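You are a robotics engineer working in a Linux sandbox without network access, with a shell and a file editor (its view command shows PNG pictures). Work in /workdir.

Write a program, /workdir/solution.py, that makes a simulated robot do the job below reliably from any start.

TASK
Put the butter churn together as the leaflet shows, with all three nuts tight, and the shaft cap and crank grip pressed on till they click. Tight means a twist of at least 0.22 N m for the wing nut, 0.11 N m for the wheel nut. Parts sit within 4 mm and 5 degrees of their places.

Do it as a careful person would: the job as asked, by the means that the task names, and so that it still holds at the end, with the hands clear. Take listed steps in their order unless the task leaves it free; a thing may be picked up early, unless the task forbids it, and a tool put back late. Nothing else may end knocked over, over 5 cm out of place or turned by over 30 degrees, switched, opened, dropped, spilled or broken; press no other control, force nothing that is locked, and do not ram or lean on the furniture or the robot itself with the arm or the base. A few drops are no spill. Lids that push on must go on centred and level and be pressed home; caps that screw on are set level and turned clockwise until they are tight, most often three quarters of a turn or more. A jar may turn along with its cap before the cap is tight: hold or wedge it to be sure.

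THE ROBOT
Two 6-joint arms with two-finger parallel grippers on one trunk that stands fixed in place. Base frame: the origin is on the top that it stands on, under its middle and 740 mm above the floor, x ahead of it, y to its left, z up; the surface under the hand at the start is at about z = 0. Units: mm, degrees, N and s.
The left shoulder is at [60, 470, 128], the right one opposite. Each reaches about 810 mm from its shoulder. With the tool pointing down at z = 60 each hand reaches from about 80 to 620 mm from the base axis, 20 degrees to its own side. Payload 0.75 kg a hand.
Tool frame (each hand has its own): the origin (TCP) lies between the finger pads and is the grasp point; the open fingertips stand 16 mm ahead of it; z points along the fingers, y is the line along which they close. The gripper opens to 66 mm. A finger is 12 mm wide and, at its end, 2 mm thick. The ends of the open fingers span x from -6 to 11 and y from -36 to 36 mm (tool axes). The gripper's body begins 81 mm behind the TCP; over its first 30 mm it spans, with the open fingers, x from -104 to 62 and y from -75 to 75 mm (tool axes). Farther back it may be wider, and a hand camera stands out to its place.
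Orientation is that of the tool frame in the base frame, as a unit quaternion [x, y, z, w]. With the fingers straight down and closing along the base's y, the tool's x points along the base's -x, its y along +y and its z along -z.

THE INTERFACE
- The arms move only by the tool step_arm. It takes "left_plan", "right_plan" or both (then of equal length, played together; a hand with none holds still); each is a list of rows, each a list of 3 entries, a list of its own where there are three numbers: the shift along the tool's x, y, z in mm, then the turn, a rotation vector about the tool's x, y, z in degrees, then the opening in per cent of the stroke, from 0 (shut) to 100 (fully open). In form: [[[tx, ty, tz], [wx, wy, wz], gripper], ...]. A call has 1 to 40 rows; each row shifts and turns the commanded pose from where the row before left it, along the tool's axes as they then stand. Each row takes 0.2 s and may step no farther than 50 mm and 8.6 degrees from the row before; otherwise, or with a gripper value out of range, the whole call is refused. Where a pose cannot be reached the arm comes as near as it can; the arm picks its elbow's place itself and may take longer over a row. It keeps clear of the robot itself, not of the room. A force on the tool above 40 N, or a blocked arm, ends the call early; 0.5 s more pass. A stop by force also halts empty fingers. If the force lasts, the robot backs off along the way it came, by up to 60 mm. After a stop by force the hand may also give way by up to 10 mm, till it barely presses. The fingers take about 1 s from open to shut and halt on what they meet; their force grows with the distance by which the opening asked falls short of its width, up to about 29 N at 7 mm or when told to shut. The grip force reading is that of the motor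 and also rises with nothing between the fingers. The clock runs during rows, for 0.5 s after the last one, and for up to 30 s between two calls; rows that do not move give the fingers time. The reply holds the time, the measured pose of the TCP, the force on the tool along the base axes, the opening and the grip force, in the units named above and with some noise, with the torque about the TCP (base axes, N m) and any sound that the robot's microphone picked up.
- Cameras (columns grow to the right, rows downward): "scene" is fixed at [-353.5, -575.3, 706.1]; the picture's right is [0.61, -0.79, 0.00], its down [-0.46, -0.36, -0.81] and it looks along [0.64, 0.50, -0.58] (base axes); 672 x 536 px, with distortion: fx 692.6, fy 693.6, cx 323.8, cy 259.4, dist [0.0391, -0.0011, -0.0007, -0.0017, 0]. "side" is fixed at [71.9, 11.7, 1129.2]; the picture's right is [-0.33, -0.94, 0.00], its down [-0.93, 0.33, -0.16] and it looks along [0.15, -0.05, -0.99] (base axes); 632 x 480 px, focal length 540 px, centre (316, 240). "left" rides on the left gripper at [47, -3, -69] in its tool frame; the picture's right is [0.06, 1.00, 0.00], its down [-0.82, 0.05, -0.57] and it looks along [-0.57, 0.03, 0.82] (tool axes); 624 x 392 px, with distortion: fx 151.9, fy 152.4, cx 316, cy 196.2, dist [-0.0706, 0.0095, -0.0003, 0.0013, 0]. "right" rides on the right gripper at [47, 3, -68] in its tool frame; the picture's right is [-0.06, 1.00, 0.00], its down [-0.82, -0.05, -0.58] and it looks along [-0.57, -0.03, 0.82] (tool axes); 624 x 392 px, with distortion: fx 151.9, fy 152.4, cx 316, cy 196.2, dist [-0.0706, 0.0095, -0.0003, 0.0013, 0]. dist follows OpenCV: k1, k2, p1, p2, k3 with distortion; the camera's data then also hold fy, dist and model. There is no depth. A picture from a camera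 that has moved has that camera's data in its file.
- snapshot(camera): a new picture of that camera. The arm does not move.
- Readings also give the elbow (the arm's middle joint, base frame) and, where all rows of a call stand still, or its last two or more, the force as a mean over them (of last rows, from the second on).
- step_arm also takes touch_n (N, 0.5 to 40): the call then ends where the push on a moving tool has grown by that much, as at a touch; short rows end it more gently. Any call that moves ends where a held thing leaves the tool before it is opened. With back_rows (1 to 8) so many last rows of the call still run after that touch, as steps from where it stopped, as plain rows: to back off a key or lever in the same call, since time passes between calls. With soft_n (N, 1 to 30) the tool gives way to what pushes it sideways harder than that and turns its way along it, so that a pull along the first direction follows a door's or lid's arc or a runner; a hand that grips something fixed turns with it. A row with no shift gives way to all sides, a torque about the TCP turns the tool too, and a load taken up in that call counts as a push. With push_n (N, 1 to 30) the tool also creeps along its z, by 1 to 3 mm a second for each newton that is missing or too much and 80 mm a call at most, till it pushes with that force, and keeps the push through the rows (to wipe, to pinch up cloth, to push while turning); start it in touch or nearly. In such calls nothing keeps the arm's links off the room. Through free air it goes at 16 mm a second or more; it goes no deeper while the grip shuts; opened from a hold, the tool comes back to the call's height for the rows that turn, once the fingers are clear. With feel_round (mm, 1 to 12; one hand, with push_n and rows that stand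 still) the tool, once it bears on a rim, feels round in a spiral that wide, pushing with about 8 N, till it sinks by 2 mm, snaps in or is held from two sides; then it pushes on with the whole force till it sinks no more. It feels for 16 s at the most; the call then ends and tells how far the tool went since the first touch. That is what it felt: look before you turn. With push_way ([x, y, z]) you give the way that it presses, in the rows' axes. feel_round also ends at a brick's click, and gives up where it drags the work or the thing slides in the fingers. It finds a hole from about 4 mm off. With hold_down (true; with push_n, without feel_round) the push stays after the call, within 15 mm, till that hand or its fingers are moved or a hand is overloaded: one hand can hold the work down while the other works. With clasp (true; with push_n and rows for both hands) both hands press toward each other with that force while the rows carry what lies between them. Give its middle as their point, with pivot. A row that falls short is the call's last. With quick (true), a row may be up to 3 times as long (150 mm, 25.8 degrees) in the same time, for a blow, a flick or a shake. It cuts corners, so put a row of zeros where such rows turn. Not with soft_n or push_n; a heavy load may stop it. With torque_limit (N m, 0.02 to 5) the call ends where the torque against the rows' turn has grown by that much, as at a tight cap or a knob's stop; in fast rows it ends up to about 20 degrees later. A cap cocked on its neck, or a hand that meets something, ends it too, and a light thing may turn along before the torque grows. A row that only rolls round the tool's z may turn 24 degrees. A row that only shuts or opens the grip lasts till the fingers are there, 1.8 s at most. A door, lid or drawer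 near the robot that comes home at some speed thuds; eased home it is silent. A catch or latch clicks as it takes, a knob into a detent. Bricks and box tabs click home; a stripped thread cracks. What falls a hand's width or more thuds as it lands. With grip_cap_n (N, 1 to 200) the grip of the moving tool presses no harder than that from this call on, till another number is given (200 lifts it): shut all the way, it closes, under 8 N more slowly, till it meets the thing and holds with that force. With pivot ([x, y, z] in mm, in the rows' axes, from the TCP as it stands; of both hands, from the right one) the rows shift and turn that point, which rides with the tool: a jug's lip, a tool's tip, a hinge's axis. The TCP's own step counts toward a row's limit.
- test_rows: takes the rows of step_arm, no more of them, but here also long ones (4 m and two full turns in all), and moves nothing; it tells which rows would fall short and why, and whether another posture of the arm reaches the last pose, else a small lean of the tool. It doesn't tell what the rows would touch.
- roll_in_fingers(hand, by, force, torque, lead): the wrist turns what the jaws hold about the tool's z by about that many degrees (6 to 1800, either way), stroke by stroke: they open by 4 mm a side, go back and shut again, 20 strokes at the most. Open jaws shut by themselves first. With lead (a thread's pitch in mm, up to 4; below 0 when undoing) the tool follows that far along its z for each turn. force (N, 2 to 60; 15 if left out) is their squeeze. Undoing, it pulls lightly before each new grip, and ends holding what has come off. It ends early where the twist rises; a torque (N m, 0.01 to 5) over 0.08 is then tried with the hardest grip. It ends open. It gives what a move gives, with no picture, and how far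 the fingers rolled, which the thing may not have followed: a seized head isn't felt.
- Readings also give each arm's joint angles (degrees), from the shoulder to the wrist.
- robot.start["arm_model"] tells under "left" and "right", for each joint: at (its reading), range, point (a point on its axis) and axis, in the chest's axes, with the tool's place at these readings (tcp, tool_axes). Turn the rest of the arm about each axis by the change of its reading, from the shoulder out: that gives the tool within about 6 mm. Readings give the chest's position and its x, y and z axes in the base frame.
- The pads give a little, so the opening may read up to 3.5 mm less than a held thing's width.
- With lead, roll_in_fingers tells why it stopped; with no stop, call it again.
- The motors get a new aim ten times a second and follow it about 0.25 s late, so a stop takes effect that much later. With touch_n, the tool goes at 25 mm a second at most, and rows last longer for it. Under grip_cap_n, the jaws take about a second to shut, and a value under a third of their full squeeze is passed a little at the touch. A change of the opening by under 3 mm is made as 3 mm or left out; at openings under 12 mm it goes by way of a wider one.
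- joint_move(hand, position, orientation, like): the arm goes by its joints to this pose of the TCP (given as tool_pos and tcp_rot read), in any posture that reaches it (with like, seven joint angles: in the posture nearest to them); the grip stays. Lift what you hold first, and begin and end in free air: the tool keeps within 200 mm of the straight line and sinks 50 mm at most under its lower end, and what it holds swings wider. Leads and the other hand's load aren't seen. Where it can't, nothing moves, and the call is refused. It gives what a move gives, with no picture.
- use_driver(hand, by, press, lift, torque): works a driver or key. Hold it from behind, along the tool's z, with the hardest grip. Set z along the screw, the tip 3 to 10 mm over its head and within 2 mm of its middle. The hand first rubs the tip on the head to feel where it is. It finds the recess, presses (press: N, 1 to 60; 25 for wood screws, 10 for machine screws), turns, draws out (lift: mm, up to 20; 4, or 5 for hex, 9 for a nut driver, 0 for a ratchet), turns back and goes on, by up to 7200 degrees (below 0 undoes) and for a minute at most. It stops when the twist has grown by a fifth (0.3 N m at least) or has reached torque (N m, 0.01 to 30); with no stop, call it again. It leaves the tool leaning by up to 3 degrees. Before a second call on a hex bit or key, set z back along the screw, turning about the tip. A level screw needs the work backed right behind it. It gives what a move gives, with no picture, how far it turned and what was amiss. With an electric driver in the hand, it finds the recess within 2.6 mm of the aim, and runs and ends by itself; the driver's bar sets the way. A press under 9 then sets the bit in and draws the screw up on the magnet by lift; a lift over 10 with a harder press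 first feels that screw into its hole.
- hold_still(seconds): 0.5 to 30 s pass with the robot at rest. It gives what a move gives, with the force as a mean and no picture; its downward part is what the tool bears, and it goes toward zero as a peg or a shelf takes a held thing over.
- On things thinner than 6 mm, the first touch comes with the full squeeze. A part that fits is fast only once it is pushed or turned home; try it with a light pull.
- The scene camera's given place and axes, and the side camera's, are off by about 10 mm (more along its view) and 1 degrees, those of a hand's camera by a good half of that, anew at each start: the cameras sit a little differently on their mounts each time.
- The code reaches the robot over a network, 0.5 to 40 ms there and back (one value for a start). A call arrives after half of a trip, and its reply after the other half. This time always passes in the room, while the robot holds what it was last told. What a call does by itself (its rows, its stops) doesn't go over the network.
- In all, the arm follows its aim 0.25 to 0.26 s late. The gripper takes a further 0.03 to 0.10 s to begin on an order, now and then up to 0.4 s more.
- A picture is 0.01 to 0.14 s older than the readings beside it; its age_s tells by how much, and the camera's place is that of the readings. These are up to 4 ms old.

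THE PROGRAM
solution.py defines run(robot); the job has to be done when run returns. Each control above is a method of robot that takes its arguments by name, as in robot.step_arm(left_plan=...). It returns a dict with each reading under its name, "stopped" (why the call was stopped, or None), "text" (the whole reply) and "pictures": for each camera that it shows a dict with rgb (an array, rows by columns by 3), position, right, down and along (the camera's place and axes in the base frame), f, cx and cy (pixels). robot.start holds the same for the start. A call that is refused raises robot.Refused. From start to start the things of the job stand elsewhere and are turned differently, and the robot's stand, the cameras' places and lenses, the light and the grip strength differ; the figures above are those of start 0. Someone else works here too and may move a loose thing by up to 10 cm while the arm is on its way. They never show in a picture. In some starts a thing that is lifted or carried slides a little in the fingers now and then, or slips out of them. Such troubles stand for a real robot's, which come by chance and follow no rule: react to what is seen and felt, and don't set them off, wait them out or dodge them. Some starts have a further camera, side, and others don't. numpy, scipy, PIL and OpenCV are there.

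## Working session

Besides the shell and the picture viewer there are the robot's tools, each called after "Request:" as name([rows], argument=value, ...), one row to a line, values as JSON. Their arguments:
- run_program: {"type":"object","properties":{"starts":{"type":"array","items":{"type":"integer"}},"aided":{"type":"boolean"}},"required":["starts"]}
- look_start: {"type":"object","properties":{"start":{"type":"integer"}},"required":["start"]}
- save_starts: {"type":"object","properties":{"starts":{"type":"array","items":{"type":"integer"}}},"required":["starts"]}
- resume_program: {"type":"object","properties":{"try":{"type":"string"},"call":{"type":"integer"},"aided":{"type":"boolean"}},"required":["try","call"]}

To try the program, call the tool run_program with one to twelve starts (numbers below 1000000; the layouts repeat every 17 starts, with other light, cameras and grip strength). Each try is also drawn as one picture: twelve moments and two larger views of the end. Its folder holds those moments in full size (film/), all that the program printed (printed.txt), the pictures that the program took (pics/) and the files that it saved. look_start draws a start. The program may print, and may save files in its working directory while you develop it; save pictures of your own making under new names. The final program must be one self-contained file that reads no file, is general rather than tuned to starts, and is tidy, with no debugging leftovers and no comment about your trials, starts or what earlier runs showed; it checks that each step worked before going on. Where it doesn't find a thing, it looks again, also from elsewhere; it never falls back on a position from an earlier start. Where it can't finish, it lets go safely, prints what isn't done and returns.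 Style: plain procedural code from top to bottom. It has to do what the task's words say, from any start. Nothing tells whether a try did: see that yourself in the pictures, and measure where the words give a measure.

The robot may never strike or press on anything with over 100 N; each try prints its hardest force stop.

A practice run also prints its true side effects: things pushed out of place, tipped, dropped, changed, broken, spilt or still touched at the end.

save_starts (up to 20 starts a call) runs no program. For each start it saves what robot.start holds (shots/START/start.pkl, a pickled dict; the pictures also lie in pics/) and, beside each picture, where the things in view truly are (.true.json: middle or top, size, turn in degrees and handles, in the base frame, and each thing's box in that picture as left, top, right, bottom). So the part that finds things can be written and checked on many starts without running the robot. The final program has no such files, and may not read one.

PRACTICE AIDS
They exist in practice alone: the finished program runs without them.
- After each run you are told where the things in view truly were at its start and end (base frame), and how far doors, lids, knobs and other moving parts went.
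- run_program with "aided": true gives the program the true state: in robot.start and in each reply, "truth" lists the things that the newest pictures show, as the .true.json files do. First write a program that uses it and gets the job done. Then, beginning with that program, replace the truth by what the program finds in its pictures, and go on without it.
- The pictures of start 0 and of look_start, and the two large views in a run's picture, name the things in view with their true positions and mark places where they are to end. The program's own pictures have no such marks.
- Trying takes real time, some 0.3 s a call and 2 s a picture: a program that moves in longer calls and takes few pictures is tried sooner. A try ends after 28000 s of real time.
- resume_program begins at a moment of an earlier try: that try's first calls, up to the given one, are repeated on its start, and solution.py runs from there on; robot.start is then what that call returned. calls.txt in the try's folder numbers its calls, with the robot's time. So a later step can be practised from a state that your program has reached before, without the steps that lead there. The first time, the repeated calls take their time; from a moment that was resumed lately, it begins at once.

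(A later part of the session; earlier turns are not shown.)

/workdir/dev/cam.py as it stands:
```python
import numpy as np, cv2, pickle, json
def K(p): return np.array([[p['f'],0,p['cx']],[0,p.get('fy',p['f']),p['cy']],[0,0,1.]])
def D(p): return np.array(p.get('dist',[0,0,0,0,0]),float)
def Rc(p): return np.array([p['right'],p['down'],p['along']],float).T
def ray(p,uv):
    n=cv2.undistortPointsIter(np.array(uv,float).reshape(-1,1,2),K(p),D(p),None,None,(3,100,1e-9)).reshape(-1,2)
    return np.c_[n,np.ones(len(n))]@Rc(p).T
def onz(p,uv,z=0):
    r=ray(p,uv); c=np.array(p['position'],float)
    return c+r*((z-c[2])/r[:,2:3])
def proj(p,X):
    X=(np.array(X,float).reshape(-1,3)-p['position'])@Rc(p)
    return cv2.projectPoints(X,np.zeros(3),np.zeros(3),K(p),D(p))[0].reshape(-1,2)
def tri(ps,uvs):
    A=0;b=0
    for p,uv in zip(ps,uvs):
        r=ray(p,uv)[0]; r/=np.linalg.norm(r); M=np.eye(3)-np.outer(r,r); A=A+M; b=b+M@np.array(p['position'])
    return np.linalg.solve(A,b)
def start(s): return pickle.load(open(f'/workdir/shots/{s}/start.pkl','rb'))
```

Request:
run_program(starts=[0], aided=true)

```text
start 0: the program ran to its end; ended at 25 s after 32 calls; force stops 1, the hardest at 40 N; side effects: none; picture: runs/002_start0/film.png
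truly, at the start (base frame, mm): churn base middle [366.0, 4.0, 74.0], turned -93.0 degrees; churn jar middle [367.0, 247.0, 56.0], turned -88.0 degrees; churn shaft middle [450.0, 180.0, 83.0], turned -90.0 degrees; churn paddle middle [484.0, 286.0, 15.0], turned -94.0 degrees; churn paddle middle [241.0, 400.0, 15.0], turned 36.0 degrees; seal ring middle [211.0, 155.0, 7.0], turned 3.0 degrees; churn lid middle [405.0, -249.0, 28.0], turned -103.0 degrees; small pinion middle [361.0, -447.0, 8.0], turned 126.0 degrees; spacer bush middle [532.0, -290.0, 6.0], turned 29.0 degrees; crank wheel middle [112.0, -107.0, 14.0], turned -29.0 degrees; cork stopper middle [478.0, 54.0, 13.0], turned -3.0 degrees; wing nut middle [475.0, 111.0, 8.0], turned 164.0 degrees; wing nut middle [178.0, -346.0, 8.0], turned 129.0 degrees; shaft cap middle [256.0, -29.0, 8.0], turned -74.0 degrees; wheel nut middle [349.0, -382.0, 11.0], turned 96.0 degrees; crank grip middle [409.0, 146.0, 10.0], turned -95.0 degrees
truly, at the end (base frame, mm): churn base middle [366.0, 4.0, 74.0], turned -93.0 degrees; churn jar middle [367.0, 247.0, 56.0], turned -88.0 degrees; churn shaft middle [450.0, 180.0, 83.0], turned -102.0 degrees; churn paddle middle [484.0, 286.0, 15.0], turned -94.0 degrees; churn paddle middle [241.0, 400.0, 15.0], turned 36.0 degrees; seal ring middle [211.0, 155.0, 7.0], turned 3.0 degrees; churn lid middle [431.0, -322.0, 28.0], turned -97.0 degrees; small pinion middle [361.0, -447.0, 8.0], turned 126.0 degrees; spacer bush middle [532.0, -290.0, 6.0], turned 29.0 degrees; crank wheel middle [112.0, -107.0, 14.0], turned -29.0 degrees; cork stopper middle [478.0, 54.0, 13.0], turned -3.0 degrees; wing nut middle [475.0, 111.0, 8.0], turned 164.0 degrees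; wing nut middle [178.0, -346.0, 8.0], turned 129.0 degrees; shaft cap middle [256.0, -29.0, 8.0], turned -74.0 degrees; wheel nut middle [349.0, -382.0, 11.0], turned 96.0 degrees; crank grip middle [409.0, 146.0, 10.0], turned -95.0 degrees
  7.7  0.6] F [-6.8, -7.3, -4.1] M [0.01, -0.04, 0.07] op 66.0 0.1 q [42.1, 24.0, 0.0, 67.9, -14.0, 73.3, 43.7] None []
 right t 8.2 p [ 432.6 -256.9  102.8] err [ -82.4 -126.9   -7.2] [-0.1  7.8 -0.1] F [6.1, 4.9, -0.7] M [0.03, 0.05, -0.11] op 66.0 0.0 q [35.1, 7.8, 0.0, 107.2, -15.2, 49.3, 43.5] None []
 right t 9.3 p [ 429.1 -153.9  106.4] err [ -85.9 -133.9   -3.6] [-0.3  7.5  0.4] F [-5.8, -5.6, -0.2] M [0.06, 0.03, 0.08] op 66.0 0.0 q [46.6, 18.7, 0.0, 90.7, -17.6, 57.5, 53.8] None []
taken
 right t 11.3 p [ 336.2 -328.1  263.4] err [ -63.8 -128.1    3.4] [-0.3  8.  -0.1] F [-0.7, -0.7, -4.4] M [0.02, -0.05, -0.11] op 66.0 0.1 q [25.3, -4.2, 0.0, 88.5, 3.1, 103.1, 25.8] None []
 right t 13.0 p [ 238.2 -529.1  283.5] err [ -61.8 -129.1   23.5] [0.9 6.9 0. ] F [3.4, -1.1, 4.3] M [0.03, -0.11, -0.08] op 66.0 0.0 q [-17.1, -26.8, 0.0, 105.5, -1.3, 108.3, -17.5] None []
 left t 15.1 p [553.9 169.9 262.6] err [-46.1   9.9  -7.4] [-0.2  5.6  0.2] F [-2.1, 0.8, -1.3] M [-0.05, 0.1, 0.05] op 66.0 0.1 q [35.7, 45.2, 0.0, 14.7, -13.0, 101.3, 31.1] None []
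 left t 15.8 p [554.4 169.9 271.5] err [-45.6  99.9   1.5] [-0.9  4.3  0.1] F [-2.6, 0.8, 1.2] M [-0.13, -0.06, 0.03] op 66.0 0.0 q [35.7, 44.8, 0.0, 14.0, -13.1, 100.9, 31.2] None []
 left t 17.4 p [508.7 260.3 181.9] err [-51.3 100.3  -8.1] [0.  5.7 0.4] F [7.1, -5.0, 1.4] M [0.06, 0.04, 0.08] op 66.0 0.1 q [29.4, 14.1, 0.0, 83.1, -12.1, 63.8, 33.3] None []
 left t 18.5 p [506.8 172.9 189.6] err [-53.2 102.9  -0.4] [-0.2  5.  -0.1] F [-7.5, 5.4, -2.5] M [-0.08, 0.0, -0.11] op 66.0 0.0 q [38.8, 23.2, 0.0, 68.1, -14.8, 70.8, 41.4] None []
 left t 20.2 p [470.4 227.3 134. ] err [-44.6  67.3  24. ] [-5.4  0.7 -0.6] F [2.7, -2.5, -2.0] M [0.11, 0.02, 0.36] op 66.0 0.0 q [35.2, 9.6, 0.0, 100.5, -15.7, 45.3, 44.6] stopped in row 4 (left hand): the force on the tool passed its limit at 40 N (the readings are from after the stop); the commanded pose is now the measured one []
 left t 21.4 p [468.9 149.5 138.1] err [-46.1  79.5  28.1] [-3.7  1.5 -0.4] F [-6.3, 8.4, -1.5] M [-0.06, -0.02, -0.1] op 66.0 0.0 q [44.0, 19.0, 0.0, 85.6, -19.0, 54.8, 52.6] None []
 left t 23.5 p [290.2 333.8 277.8] err [-39.8  83.8  17.8] [-4.6  0.7 -0.6] F [2.8, -2.0, 2.9] M [0.03, -0.09, 0.06] op 66.0 0.0 q [27.3, -17.7, 0.0, 99.1, 4.5, 97.2, 27.3] None []
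 left t 25.3 p [211.1 534.  261.7] err [-38.9  84.    1.7] [-5.4  0.3 -0.6] F [2.7, 0.7, 2.7] M [-0.01, -0.11, 0.08] op 66.0 0.1 q [-28.5, -34.8, 0.0, 114.8, 4.6, 102.9, -28.2] None []
```

```bash
cd /workdir; ls runs/002_start0 runs/002_start0/pics | head -70; head -c 4500 runs/002_start0/printed.txt; head -20 runs/002_start0/calls.txt | cut -c1-250
```

```text
runs/002_start0:
calls.txt
film
film.png
pics
printed.txt
solution.py

runs/002_start0/pics:
000_left.json
000_left.png
000_right.json
000_right.png
000_scene.json
000_scene.png
000_side.json
000_side.png
003_right.json
003_right.png
005_right.json
005_right.png
008_right.json
008_right.png
010_right.json
010_right.png
012_right.json
012_right.png
014_right.json
014_right.png
018_side.json
018_side.png
020_left.json
020_left.png
022_left.json
022_left.png
025_left.json
025_left.png
027_left.json
027_left.png
029_left.json
029_left.png
031_left.json
031_left.png
035_side.json
035_side.png
036_scene.json
036_scene.png
['Refused', 'start']
 left t 1.4 p [331.  247.9 258.6] err [ 1.  -2.1 -1.4] [-0.2  0.2  0.2] F [5.0, -4.9, 2.1] M [-0.02, -0.12, 0.02] op 66.0 0.0 q [39.2, -1.5, 0.0, 85.9, 0.3, 95.5, 39.3] None []
clock: 1.4
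left_tool_pos: [331.0, 247.9, 258.6]
left_tcp_rot: [-0.002, 1.0, -0.002, -0.002]
left_contact_force: [5.0, -4.9, 2.1]
left_moment: [-0.02, -0.12, 0.02]
left_opening: 66.0
left_grip_force: 0.0
left_joint angles: [39.2, -1.5, 0.0, 85.9, 0.3, 95.5, 39.3]
left_elbow: [100.1, 437.2, 429.1]
right_tool_pos: [353.2, -222.0, 213.7]
right_tcp_rot: [-0.003, 1.0, -0.008, -0.008]
right_contact_force: [-1.8, -1.4, -0.7]
right_moment: [0.11, -0.05, 0.03]
right_opening: 66.0
right_grip_force: 0.0
right_joint angles: [40.3, 5.6, 0.0, 85.8, -0.1, 89.9, 39.9]
right_elbow: [127.9, -412.8, 420.9]
left joints allow a turn about the tool's z of: [210.0, -130.0]
chest position: [0.2, -0.0, 128.1]
chest axes: [[1.0, 0.0, 0.0], [0.0, 1.0, 0.0], [0.0, 0.0, 1.0]]
 right t 3.3 p [ 534.9 -150.9  251.2] err [-65.1 -20.9 -18.8] [-0.6  8.4  0.1] F [-5.8, -4.0, -2.2] M [0.1, -0.02, -0.05] op 66.0 0.2 q [38.2, 45.6, 0.0, 15.7, -12.7, 103.1, 33.3] None []
 right t 4.1 p [ 537.4 -149.8  244.8] err [ -62.6 -129.8  -25.2] [-1.2  8.7  0.2] F [0.5, 0.0, -0.7] M [-0.06, 0.08, 0.1] op 66.0 0.1 q [38.2, 48.1, 0.0, 12.0, -13.0, 104.7, 32.7] None []
 right t 5.7 p [ 487.4 -257.1  176.9] err [ -72.6 -127.1  -13.1] [-0.2  8.  -0.1] F [7.9, 5.1, 0.1] M [0.0, -0.01, -0.08] op 66.0 0.1 q [30.8, 12.1, 0.0, 86.4, -11.4, 64.7, 34.1] None []
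 right t 6.8 p [ 483.  -150.8  180.6] err [ -77.  -130.8   -9.4] [-0.3  7.7  0.6] F [-6.8, -7.3, -4.1] M [0.01, -0.04, 0.07] op 66.0 0.1 q [42.1, 24.0, 0.0, 67.9, -14.0, 73.3, 43.7] None []
 right t 8.2 p [ 432.6 -256.9  102.8] err [ -82.4 -126.9   -7.2] [-0.1  7.8 -0.1] F [6.1, 4.9, -0.7] M [0.03, 0.05, -0.11] op 66.0 0.0 q [35.1, 7.8, 0.0, 107.2, -15.2, 49.3, 43.5] None []
 right t 9.3 p [ 429.1 -153.9  106.4] err [ -85.9 -133.9   -3.6] [-0.3  7.5  0.4] F [-5.8, -5.6, -0.2] M [0.06, 0.03, 0.08] op 66.0 0.0 q [46.6, 18.7, 0.0, 90.7, -17.6, 57.5, 53.8] None []
taken
 right t 11.3 p [ 336.2 -328.1  263.4] err [ -63.8 -128.1    3.4] [-0.3  8.  -0.1] F [-0.7, -0.7, -4.4] M [0.02, -0.05, -0.11] op 66.0 0.1 q [25.3, -4.2, 0.0, 88.5, 3.1, 103.1, 25.8] None []
 right t 13.0 p [ 238.2 -529.1  283.5] err [ -61.8 -129.1   23.5] [0.9 6.9 0. ] F [3.4, -1.1, 4.3] M [0.03, -0.11, -0.08] op 66.0 0.0 q [-17.1, -26.8, 0.0, 105.5, -1.3, 108.3, -17.5] None []
 left t 15.1 p [553.9 169.9 262.6] err [-46.1   9.9  -7.4] [-0.2  5.6  0.2] F [-2.1, 0.8, -1.3] M [-0.05, 0.1, 0.05] op 66.0 0.1 q [35.7, 45.2, 0.0, 14.7, -13.0, 101.3, 31.1] None []
 left t 15.8 p [554.4 169.9 271.5] err [-45.6  99.9   1.5] [-0.9  4.3  0.1] F [-2.6, 0.8, 1.2] M [-0.13, -0.06, 0.03] op 66.0 0.0 q [35.7, 44.8, 0.0, 14.0, -13.1, 100.9, 31.2] None []
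 left t 17.4 p [508.7 260.3 181.9] err [-51.3 100.3  -8.1] [0.  5.7 0.4] F [7.1, -5.0, 1.4] M [0.06, 0.04, 0.08] op 66.0 0.1 q [29.4, 14.1, 0.0, 83.1, -12.1, 63.8, 33.3] None []
 left t 18.5 p [506.8 172.9 189.6] err [-53.2 102.9  -0.4] [-0.2  5.  -0.1] F [-7.5, 5.4, -2.5] M [-0.08, 0.0, -0.11] op 66.0 0.0 q [38.8, 23.2, 0.0, 68.1, -14.8, 70.8, 41.4] None []
 left t 20.2 p [470.4 227.3 134. ] err [-44.6  67.3  24. ] [-5.4  0.7 -0.6] F [2.7, -2.5, -2.0] M [0.11, 0.02, 0.36] op 66.0 0.0 q [35.2, 9.6, 0.0, 100.5, -15.7, 45.3, 44.6] stopped in row 4 (left hand): the force on the tool passed its limit at 40 N (the readings are from after the stop); the commanded pose is now the measured one []
 left t 21.4 p [468.9 149.5 138.1] err [-46.1  79.5  28.1] [-3.7  1.5 -0.4] F [-6.3, 8.4, -1.5] M [-0.06, -0.02, -0.1] op 66.0 0.0 q [44.0, 19.0, 0.0, 85.6, -19.0, 54.8, 52.6] None []
 left t 23.5 p [290.2 333.8 277.8] err [-39.8  83.8  17.8] [-4.6  0.7 -0.6] F [2.8, -2.0, 2.9] M [0.03, -0.09, 0.06] op 66.0 0.0 q [27.3, -17.7, 0.0, 99.1, 4.5, 97.2, 27.3] None []
 left t 25.3 p [211.1 534.  261.7] err [-38.9  84.    1.7] [-5.4  0.3 -0.6] F [2.7, 0.7, 2.7] M [-0.01, -0.11, 0.08] op 66.0 0.1 q [-28.5, -34.8, 0.0, 114.8, 4.6, 102.9, -28.2] None []
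1 1.4 s step_arm
2 3.3 s step_arm
3 3.3 s snapshot
4 4.1 s step_arm
5 4.1 s snapshot
6 5.7 s step_arm
7 5.7 s snapshot
8 6.8 s step_arm
9 6.8 s snapshot
10 8.2 s step_arm
11 8.2 s snapshot
12 9.3 s step_arm
13 9.3 s snapshot
14 11.3 s step_arm
15 13.0 s step_arm
16 13.0 s snapshot
17 15.1 s step_arm
18 15.1 s snapshot
19 15.8 s step_arm
20 15.8 s snapshot
```

View /workdir/runs/002_start0/film.png

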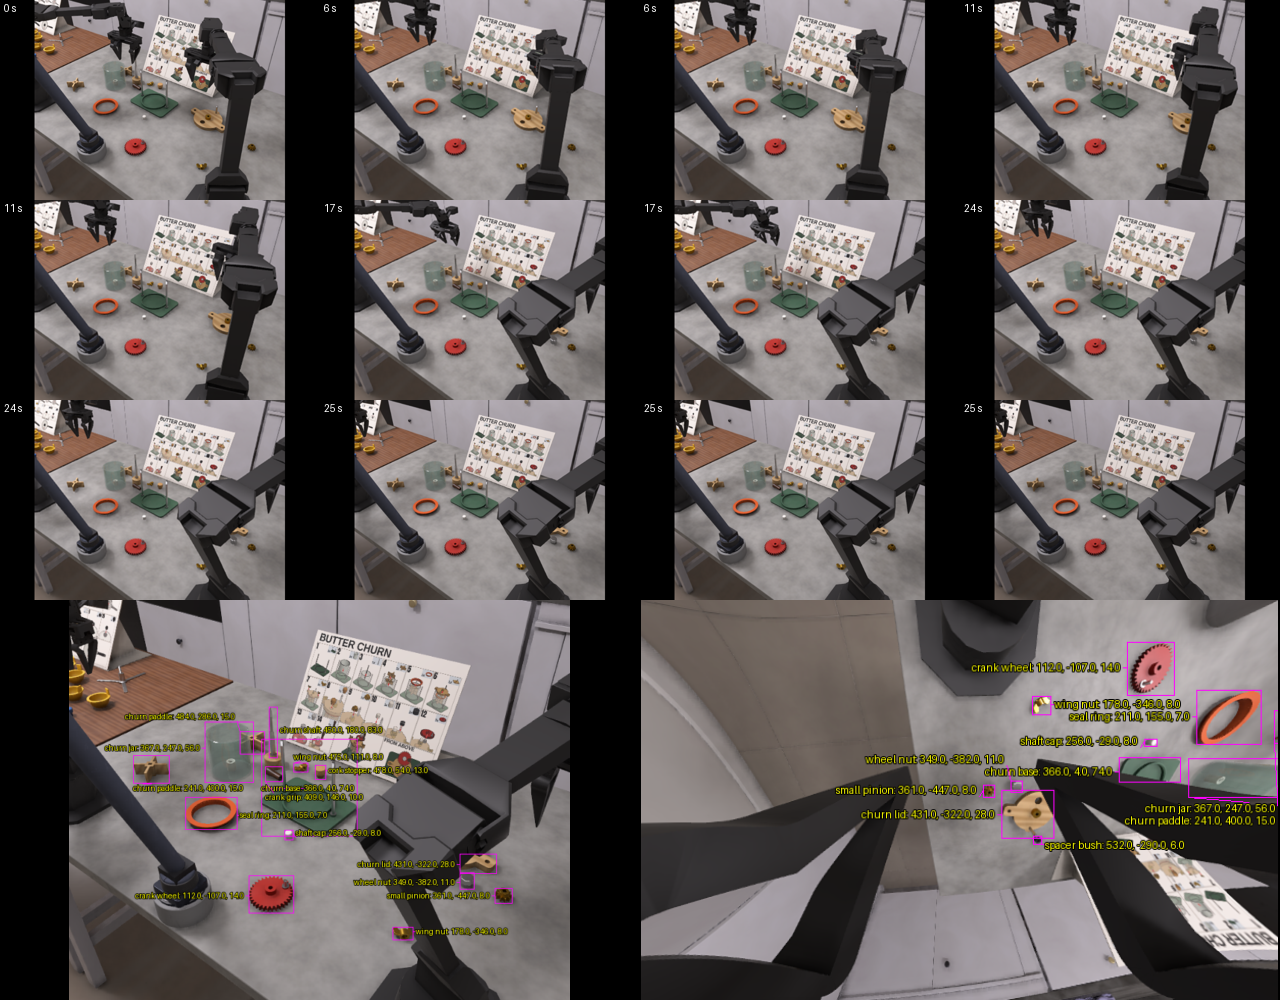

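```bash
cd /workdir; python3 -c "
from PIL import Image
S=['003_right','010_right','014_right','020_left','027_left','031_left']
W=Image.new('RGB',(624*3,392*2))
for i,s in enumerate(S):
    W.paste(Image.open(f'runs/002_start0/pics/{s}.png').rotate(180),(624*(i%3),392*(i//3)))
W.save('/tmp/m.png')
"
```

```text
(no output)
```

View /tmp/m.png

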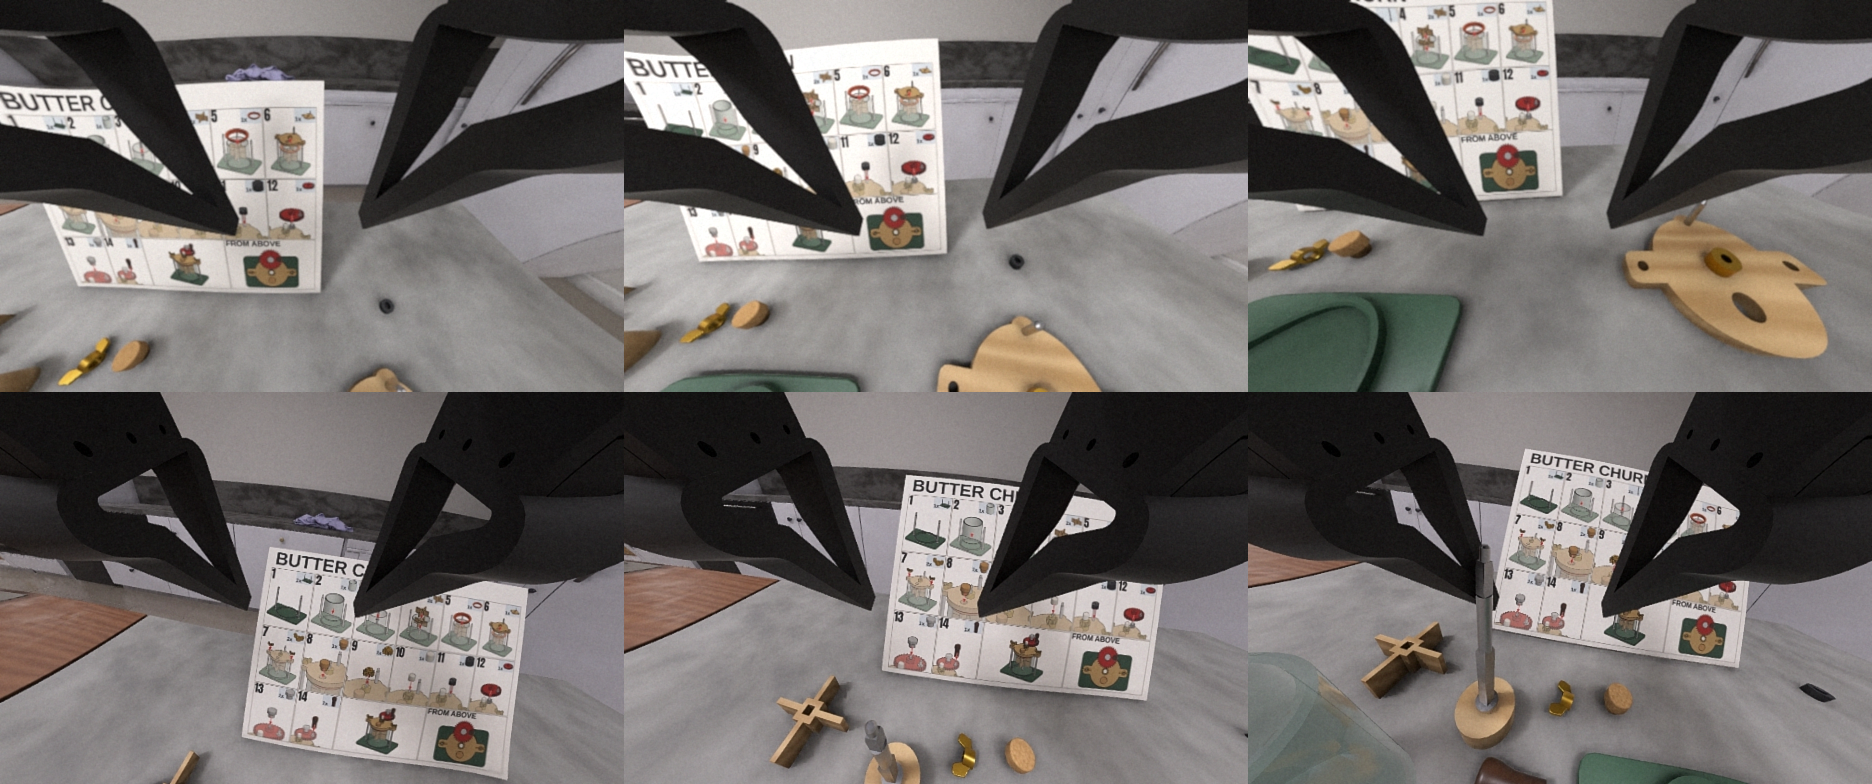

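```bash
cd /workdir; cat > dev/kin.py <<'E'
import numpy as np
from scipy.spatial.transform import Rotation as Rot
def rotv(w):
    return Rot.from_rotvec(w).as_matrix()
def fk(m,q,chest=np.array([0.2,0,128.1]),full=False):
    R=np.eye(3);t=np.zeros(3);ax=[];pt=[]
    for i in range(7):
        a=np.array(m['axis'][i],float);p=np.array(m['point'][i],float)
        ax.append(R@a);pt.append(R@p+t+chest)
        if not a.any(): continue
        Ri=rotv(a/np.linalg.norm(a)*np.radians(q[i]-m['at'][i]))
        t=t+R@(p-Ri@p);R=R@Ri
    P=R@np.array(m['tcp'])+t+chest; Q=R@np.array(m['tool_axes']).T
    return (P,Q,np.array(ax),np.array(pt)) if full else (P,Q)
E
python3 -c "
import sys,re; sys.path.insert(0,'dev')
from cam import *; from kin import *
np.set_printoptions(precision=2,suppress=True)
d=start(0); M=d['arm_model']
for l in open('runs/002_start0/printed.txt'):
    m=re.match(r' (left|right) t \S+ p \[(.*?)\].* q \[(.*?)\]',l)
    if m:
        p=np.array(m[2].split(),float);q=np.array(m[3].split(','),float)
        print(m[1],fk(M[m[1]],q)[0]-p)
for s in (0,1,3):
  for h in ('left','right'):
    P,Q,ax,pt=fk(start(s)['arm_model'][h],[0,0,0,90,0,90,0],full=True)
    print(h,P,Q.ravel(),ax.ravel(),pt.ravel())
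"
```

```text
left [ 0.31 -0.33  0.44]
right [0.16 0.13 0.15]
right [0.02 0.01 0.45]
right [0.03 0.2  0.12]
right [-0.38  0.09  0.05]
right [0.54 0.46 0.28]
right [0.3  0.17 0.12]
right [-0.05  0.12  0.31]
right [ 0.13 -0.25 -0.14]
left [ 0.06 -0.42  0.36]
left [ 0.34 -0.5  -0.04]
left [ 0.4  -0.11  0.13]
left [ 0.12 -0.23  0.14]
left [ 0.51 -0.    0.21]
left [ 0.03 -0.32  0.26]
left [ 0.16 -0.08 -0.06]
left [-0.17  0.03 -0.1 ]
left [419.85 469.99 228.31] [-1. -0.  0. -0.  1. -0. -0. -0. -1.] [ 0.  0. -1.  0.  1.  0.  0.  0.  0.  0.  1. -0. -1.  0.  0.  0.  1.  0.
 -0.  0.  1.] [ 60.2  470.    80.1   60.2  470.   128.1   60.2  470.   128.1  119.73
 470.03 428.1  319.73 470.   428.11 419.75 470.03 428.06 419.8  469.98
 323.33]
right [ 419.75 -470.04  228.43] [-1.  0.  0.  0.  1.  0. -0.  0. -1.] [ 0.  0.  1. -0.  1.  0.  0.  0.  0. -0.  1.  0.  1.  0. -0. -0.  1. -0.
 -0.  0. -1.] [  60.2  -470.     80.1    60.2  -470.    128.1    60.2  -470.    128.1
  119.76 -470.04  428.14  319.69 -470.    428.1   419.7  -470.01  428.18
  419.76 -470.03  323.35]
left [419.89 469.98 228.39] [-1. -0.  0. -0.  1.  0. -0. -0. -1.] [ 0.  0. -1.  0.  1.  0.  0.  0.  0.  0.  1.  0. -1.  0.  0.  0.  1. -0.
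  0. -0.  1.] [ 60.2  470.    80.1   60.2  470.   128.1   60.2  470.   128.1  119.78
 470.03 428.1  319.73 469.98 428.13 419.78 469.98 428.14 419.76 469.93
 323.41]
right [ 419.81 -469.99  228.37] [-1.  0.  0.  0.  1. -0. -0.  0. -1.] [ 0.  0.  1.  0.  1.  0.  0.  0.  0.  0.  1. -0.  1. -0.  0.  0.  1. -0.
  0.  0. -1.] [  60.2  -470.     80.1    60.2  -470.    128.1    60.2  -470.    128.1
  119.74 -470.01  428.13  319.73 -470.01  428.12  419.79 -470.    428.12
  419.75 -470.07  323.39]
left [419.79 469.98 228.29] [-1. -0.  0. -0.  1. -0. -0. -0. -1.] [ 0.  0. -1. -0.  1.  0.  0.  0.  0. -0.  1. -0. -1.  0.  0. -0.  1. -0.
  0.  0.  1.] [ 60.2  470.    80.1   60.2  470.   128.1   60.2  470.   128.1  119.73
 469.96 428.07 319.79 470.04 428.08 419.77 470.04 428.04 419.75 470.01
 323.32]
right [ 419.83 -470.01  228.38] [-1.  0.  0.  0.  1. -0. -0. -0. -1.] [ 0.  0.  1. -0.  1.  0.  0.  0.  0. -0.  1.  0.  1. -0.  0.  0.  1. -0.
 -0. -0. -1.] [  60.2  -470.     80.1    60.2  -470.    128.1    60.2  -470.    128.1
  119.68 -469.99  428.17  319.76 -470.03  428.17  419.75 -470.01  428.12
  419.72 -469.97  323.4 ]
```

```bash
cd /workdir; cat > dev/base0.py <<'E'
import numpy as np, pickle
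from scipy.spatial.transform import Rotation as Rot
np.set_printoptions(precision=2,suppress=True,linewidth=200)
DOWN=np.diag([-1.,1,-1])
def rz(a): return Rot.from_euler('z',a,degrees=True).as_matrix()
def ry(a): return Rot.from_euler('y',a,degrees=True).as_matrix()
def rx(a): return Rot.from_euler('x',a,degrees=True).as_matrix()
class S: log=[]
SH={'left':np.array([60.2,470,128.1]),'right':np.array([60.2,-470,128.1])}
def reach(h,p,R): return np.linalg.norm(np.array(p)-199.8*R[:,2]-SH[h])
def pose(r,h): return np.array(r[h+'_tool_pos'],float),Rot.from_quat(r[h+'_tcp_rot']).as_matrix()
def init(robot):
    S.robot=robot; S.r=robot.start
    S.cmd={h:pose(S.r,h) for h in('left','right')}; S.grip={'left':100,'right':100}
def rows(p0,R0,p1,R1,g,step=40,turn=8,n=None):
    w=Rot.from_matrix(R0.T@R1).as_rotvec(degrees=True)
    n=n or int(max(1,np.ceil(np.linalg.norm(p1-p0)/step),np.ceil(np.linalg.norm(w)/turn)))
    out=[];R=R0
    for i in range(n):
        out.append([[float(v) for v in R.T@(p1-p0)/n],[float(v) for v in w/n],float(g)])
        R=R@Rot.from_rotvec(w/n,degrees=True).as_matrix()
    return out
def show(h,tag=''):
    p,R=pose(S.r,h); pc,Rc=S.cmd[h]
    if S.verbose or S.r['stopped']: print(tag,h,'t',S.r['clock'],'p',p,'err',np.round(p-pc,1),np.round(Rot.from_matrix(R@Rc.T).as_rotvec(degrees=True),1),'F',S.r[h+'_contact_force'],'op',S.r[h+'_opening'],S.r[h+'_grip_force'],S.r['stopped'] or '')
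S.verbose=False
def rec(kind,h):
    S.log.append(dict(kind=kind,h=h,cmd=dict(S.cmd),r={k:v for k,v in S.r.items() if k!='pictures'}))
def go(h,p,R,g=None,step=40,turn=8,still=0,**k):
    if g is not None: S.grip[h]=g
    p=np.array(p,float)
    if reach(h,p,R)>600: print('out of reach',h,p,reach(h,p,R)); return None
    rw=rows(*S.cmd[h],p,R,S.grip[h],step,turn)+[[[0,0,0],[0,0,0],S.grip[h]]]*still
    for i in range(0,len(rw),40):
        S.r=S.robot.step_arm(**{h+'_plan':rw[i:i+40]},**k)
    S.cmd[h]=(p,R); show(h); rec('go',h)
    if S.r['stopped'] or np.linalg.norm(pose(S.r,h)[0]-p)>30: print(S.r['text'][-400:]); S.cmd[h]=pose(S.r,h)
    return S.r
def snap(c):
    r=S.robot.snapshot(camera=c); p=r['pictures'][c]
    S.log.append(dict(kind='snap',h=c,cmd=dict(S.cmd),pic=p,truth=r.get('truth'),r={k:v for k,v in S.r.items() if k!='pictures'}))
    return p
def dump(): pickle.dump(S.log,open('log.pkl','wb'))
E
cat dev/base0.py > solution.py; cat >> solution.py <<'E'
def run(robot):
    init(robot)
    go('left',[300,300,260],DOWN)
    for h,ys,zs in (('right',(-130,-20),(290,200)),('left',(60,170),(290,215))):
        sg=1 if h=='left' else -1
        R=rz(-sg*10)@ry(-60)@DOWN
        go(h,[420,sg*200,290],R)
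        for z in zs:
            for y in ys:
                go(h,[565+0.5*z-55,y,z],R,still=2); snap(h)
        if h=='right':
            go(h,[565+0.5*200-55,-160,200],R)
            go(h,[565+0.5*130-55,-160,130],R,still=2); snap(h)
            go(h,[565+0.5*130-55,-100,150],R,still=2); snap(h)
            go(h,[565+0.5*200-55,-160,220],R)
        go(h,[420,sg*200,290],R)
        go(h,[300,sg*400,260],DOWN)
    snap('side')
    dump()
E
```

```text
(no output)
```

Request:
run_program(starts=[0], aided=true)

```text
start 0: the program ran to its end; ended at 30 s after 28 calls; force stops 0; side effects: none; picture: runs/003_start0/film.png
truly, at the start (base frame, mm): churn base middle [366.0, 4.0, 74.0], turned -93.0 degrees; churn jar middle [367.0, 247.0, 56.0], turned -88.0 degrees; churn shaft middle [450.0, 180.0, 83.0], turned -90.0 degrees; churn paddle middle [484.0, 286.0, 15.0], turned -94.0 degrees; churn paddle middle [241.0, 400.0, 15.0], turned 36.0 degrees; seal ring middle [211.0, 155.0, 7.0], turned 3.0 degrees; churn lid middle [405.0, -249.0, 28.0], turned -103.0 degrees; small pinion middle [361.0, -447.0, 8.0], turned 126.0 degrees; spacer bush middle [532.0, -290.0, 6.0], turned 29.0 degrees; crank wheel middle [112.0, -107.0, 14.0], turned -29.0 degrees; cork stopper middle [478.0, 54.0, 13.0], turned -3.0 degrees; wing nut middle [475.0, 111.0, 8.0], turned 164.0 degrees; wing nut middle [178.0, -346.0, 8.0], turned 129.0 degrees; shaft cap middle [256.0, -29.0, 8.0], turned -74.0 degrees; wheel nut middle [349.0, -382.0, 11.0], turned 96.0 degrees; crank grip middle [409.0, 146.0, 10.0], turned -95.0 degrees
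truly, at the end (base frame, mm): churn base middle [366.0, 4.0, 74.0], turned -93.0 degrees; churn jar middle [367.0, 247.0, 56.0], turned -88.0 degrees; churn shaft middle [450.0, 180.0, 83.0], turned -90.0 degrees; churn paddle middle [484.0, 286.0, 15.0], turned -94.0 degrees; churn paddle middle [241.0, 400.0, 15.0], turned 36.0 degrees; seal ring middle [211.0, 155.0, 7.0], turned 3.0 degrees; churn lid middle [405.0, -249.0, 28.0], turned -103.0 degrees; small pinion middle [361.0, -447.0, 8.0], turned 126.0 degrees; spacer bush middle [532.0, -290.0, 6.0], turned 29.0 degrees; crank wheel middle [112.0, -107.0, 14.0], turned -29.0 degrees; cork stopper middle [478.0, 54.0, 13.0], turned -3.0 degrees; wing nut middle [475.0, 111.0, 8.0], turned 164.0 degrees; wing nut middle [178.0, -346.0, 8.0], turned 129.0 degrees; shaft cap middle [256.0, -29.0, 8.0], turned -74.0 degrees; wheel nut middle [349.0, -382.0, 11.0], turned 96.0 degrees; crank grip middle [409.0, 146.0, 10.0], turned -95.0 degrees
out of reach right [655. -20. 290.] 651.9300119326391
out of reach left [655.  60. 290.] 626.9102599652099
```

```bash
cd /workdir; ls runs/*; cat runs/003*/printed.txt
```

```text
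runs/002_start0:
calls.txt
film
film.png
pics
printed.txt
solution.py

runs/003_start0:
calls.txt
film
film.png
log.pkl
pics
printed.txt
solution.py
out of reach right [655. -20. 290.] 651.9300119326391
out of reach left [655.  60. 290.] 626.9102599652099
```

```bash
cd /workdir; cat > dev/leaf.py <<'E'
import sys; sys.path.insert(0,'dev')
from cam import *
L=[e for e in pickle.load(open('runs/003_start0/log.pkl','rb')) if e['kind']=='snap' and e['h']!='side']
def rect(p,y0,y1,s0,s1,k=2.2):
    ys=np.arange(y0,y1,-1/k); ss=np.arange(s1,s0,-1/k)
    Y,Sg=np.meshgrid(ys,ss)
    X=np.stack([565+0.45*Sg+0.05*Y,Y,0.89*Sg],-1)
    uv=proj(p,X.reshape(-1,3)).reshape(*Y.shape,2).astype('f4')
    return cv2.remap(p['rgb'],uv[...,0],uv[...,1],cv2.INTER_CUBIC)
out=[]
for e in L:
    c=e['pic']['position']; print(c)
    s=c[2]/0.89-70
    out.append(rect(e['pic'],c[1]+130,c[1]-130,s-90,s+90))
out=[cv2.resize(o,(572,396)) for o in out]
while len(out)%3: out.append(out[0]*0)
cv2.imwrite('/tmp/m.png',np.vstack([np.hstack(out[i:i+3]) for i in range(0,len(out),3)])[...,::-1])
E
python3 dev/leaf.py
```

```text
[ 571.3 -141.9  280.4]
[ 571.3 -141.9  280.4]
[ 529.5 -142.7  182.4]
[526.9 -31.2 193.3]
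[ 495.2 -173.8  117.5]
[ 492.  -114.1  141.6]
[335.8 214.8 288.3]
[569.8 184.2 279.6]
[534.9  72.4 208. ]
[536.6 182.2 198.4]
```

View /tmp/m.png

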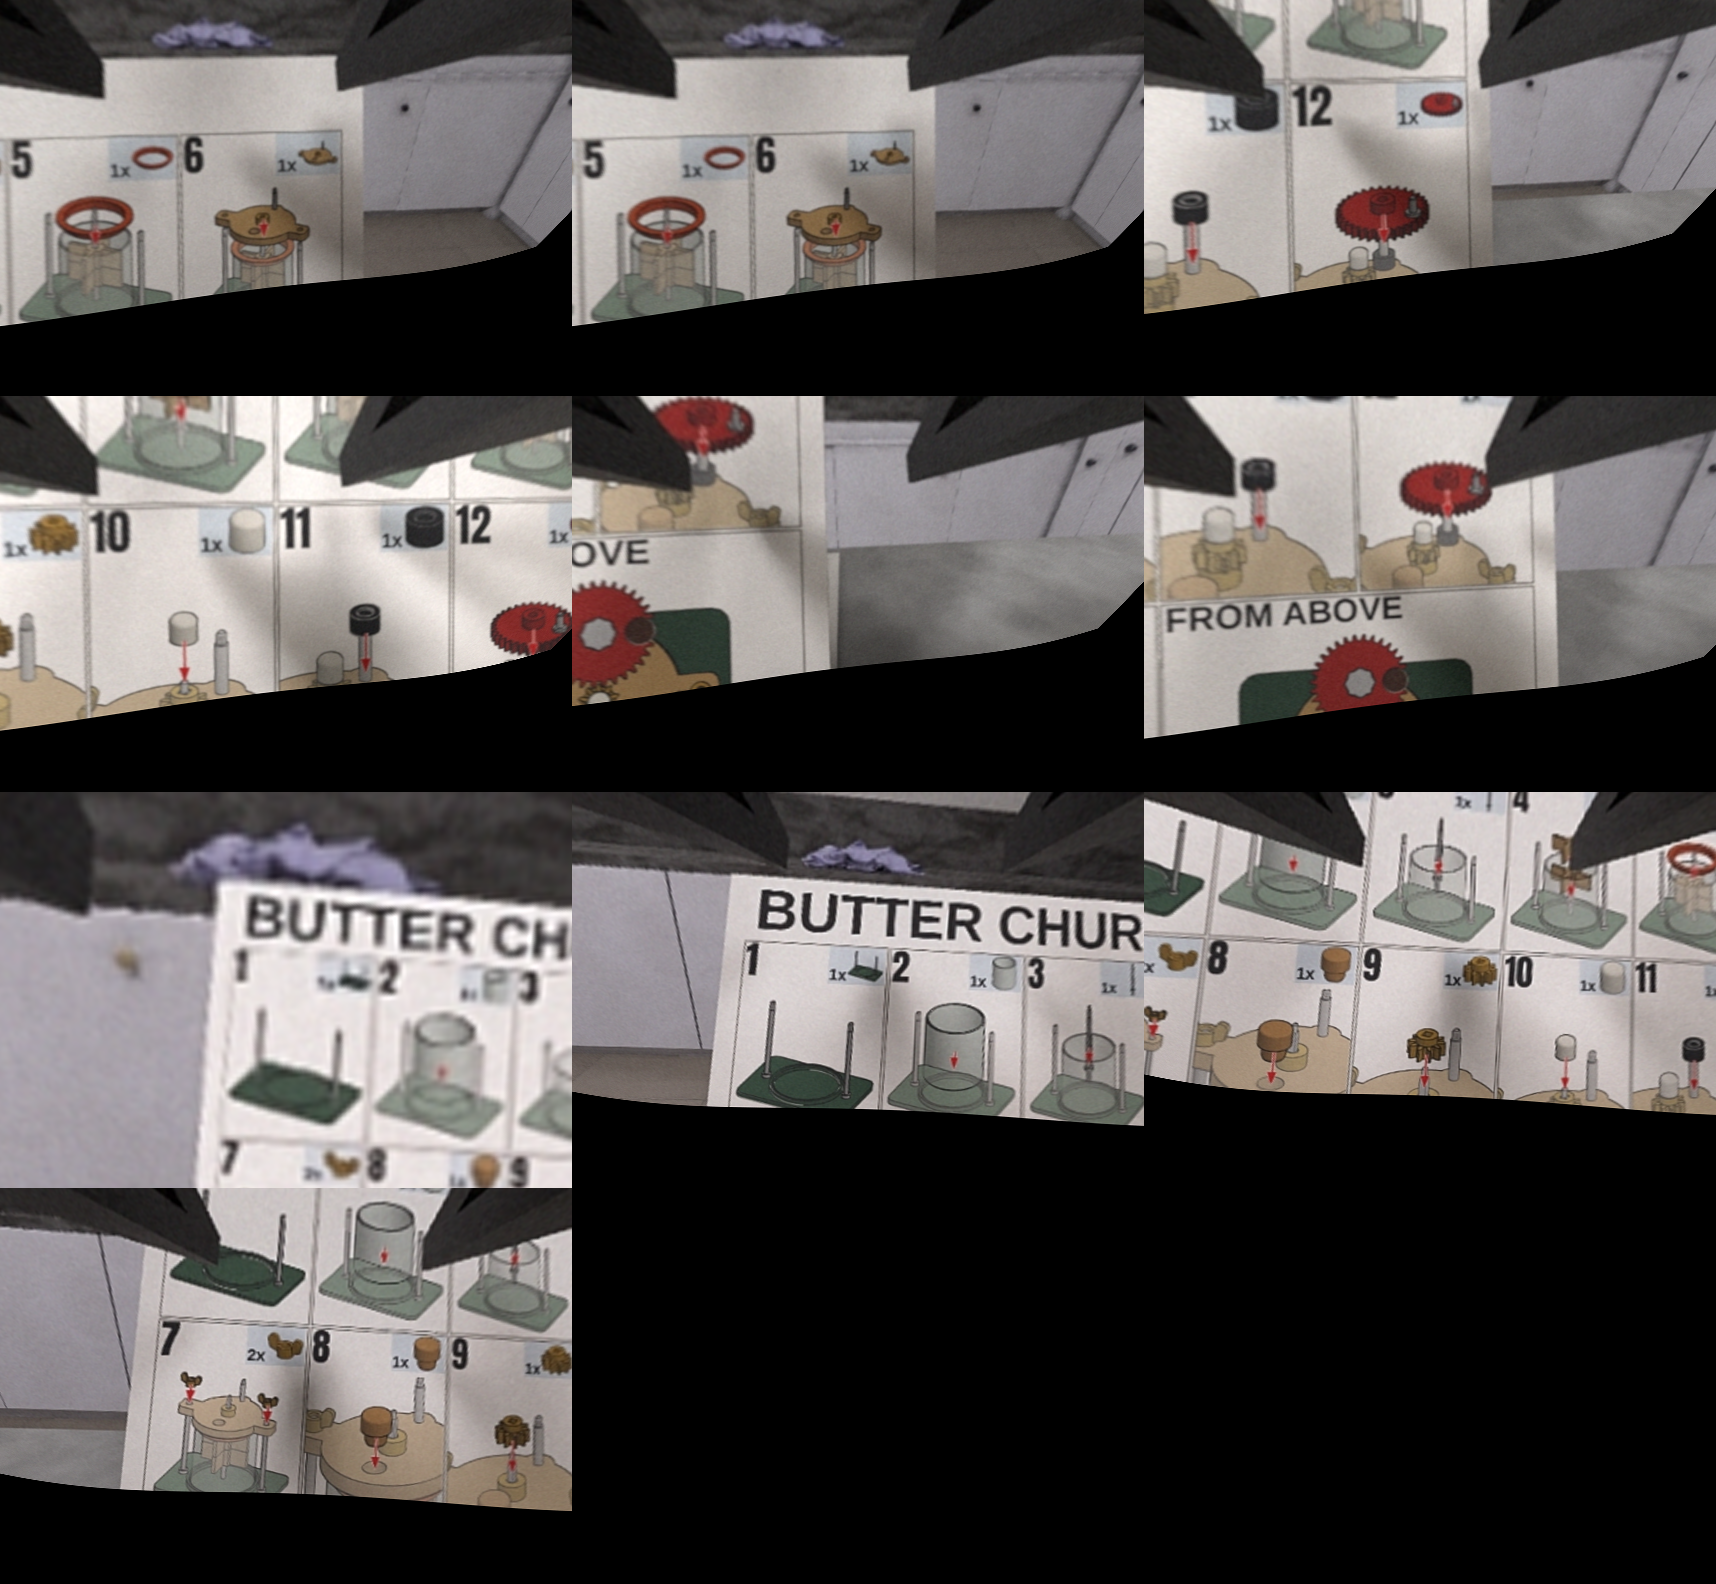

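```bash
cd /workdir; cat dev/base0.py > solution.py; cat >> solution.py <<'E'
def run(robot):
    init(robot)
    rng=np.random.default_rng(1)
    go('right',[250,-450,260],DOWN)
    for h in ('left','right'):
        sg=1 if h=='left' else -1
        n=0
        while n<36:
            a=rng.uniform(-65,5)*sg; d=rng.uniform(250,510)
            p=SH[h]+d*np.array([np.cos(np.radians(a)),np.sin(np.radians(a)),0]); p[2]=rng.uniform(200,260)
            if p[0]>470 or p[0]<190: continue
            R=rz(a)@ry(-(rng.uniform(0,25) if n%3==0 else 0))@rx(rng.uniform(-15,15) if n%6==0 else 0)@rz(-a*0.6+rng.uniform(-70,70))@DOWN
            if reach(h,p,R)>590: continue
            go(h,p,R,still=2); snap(h); n+=1
        go(h,[250,sg*450,260],DOWN)
    snap('side')
    dump()
E
```

```text
(no output)
```

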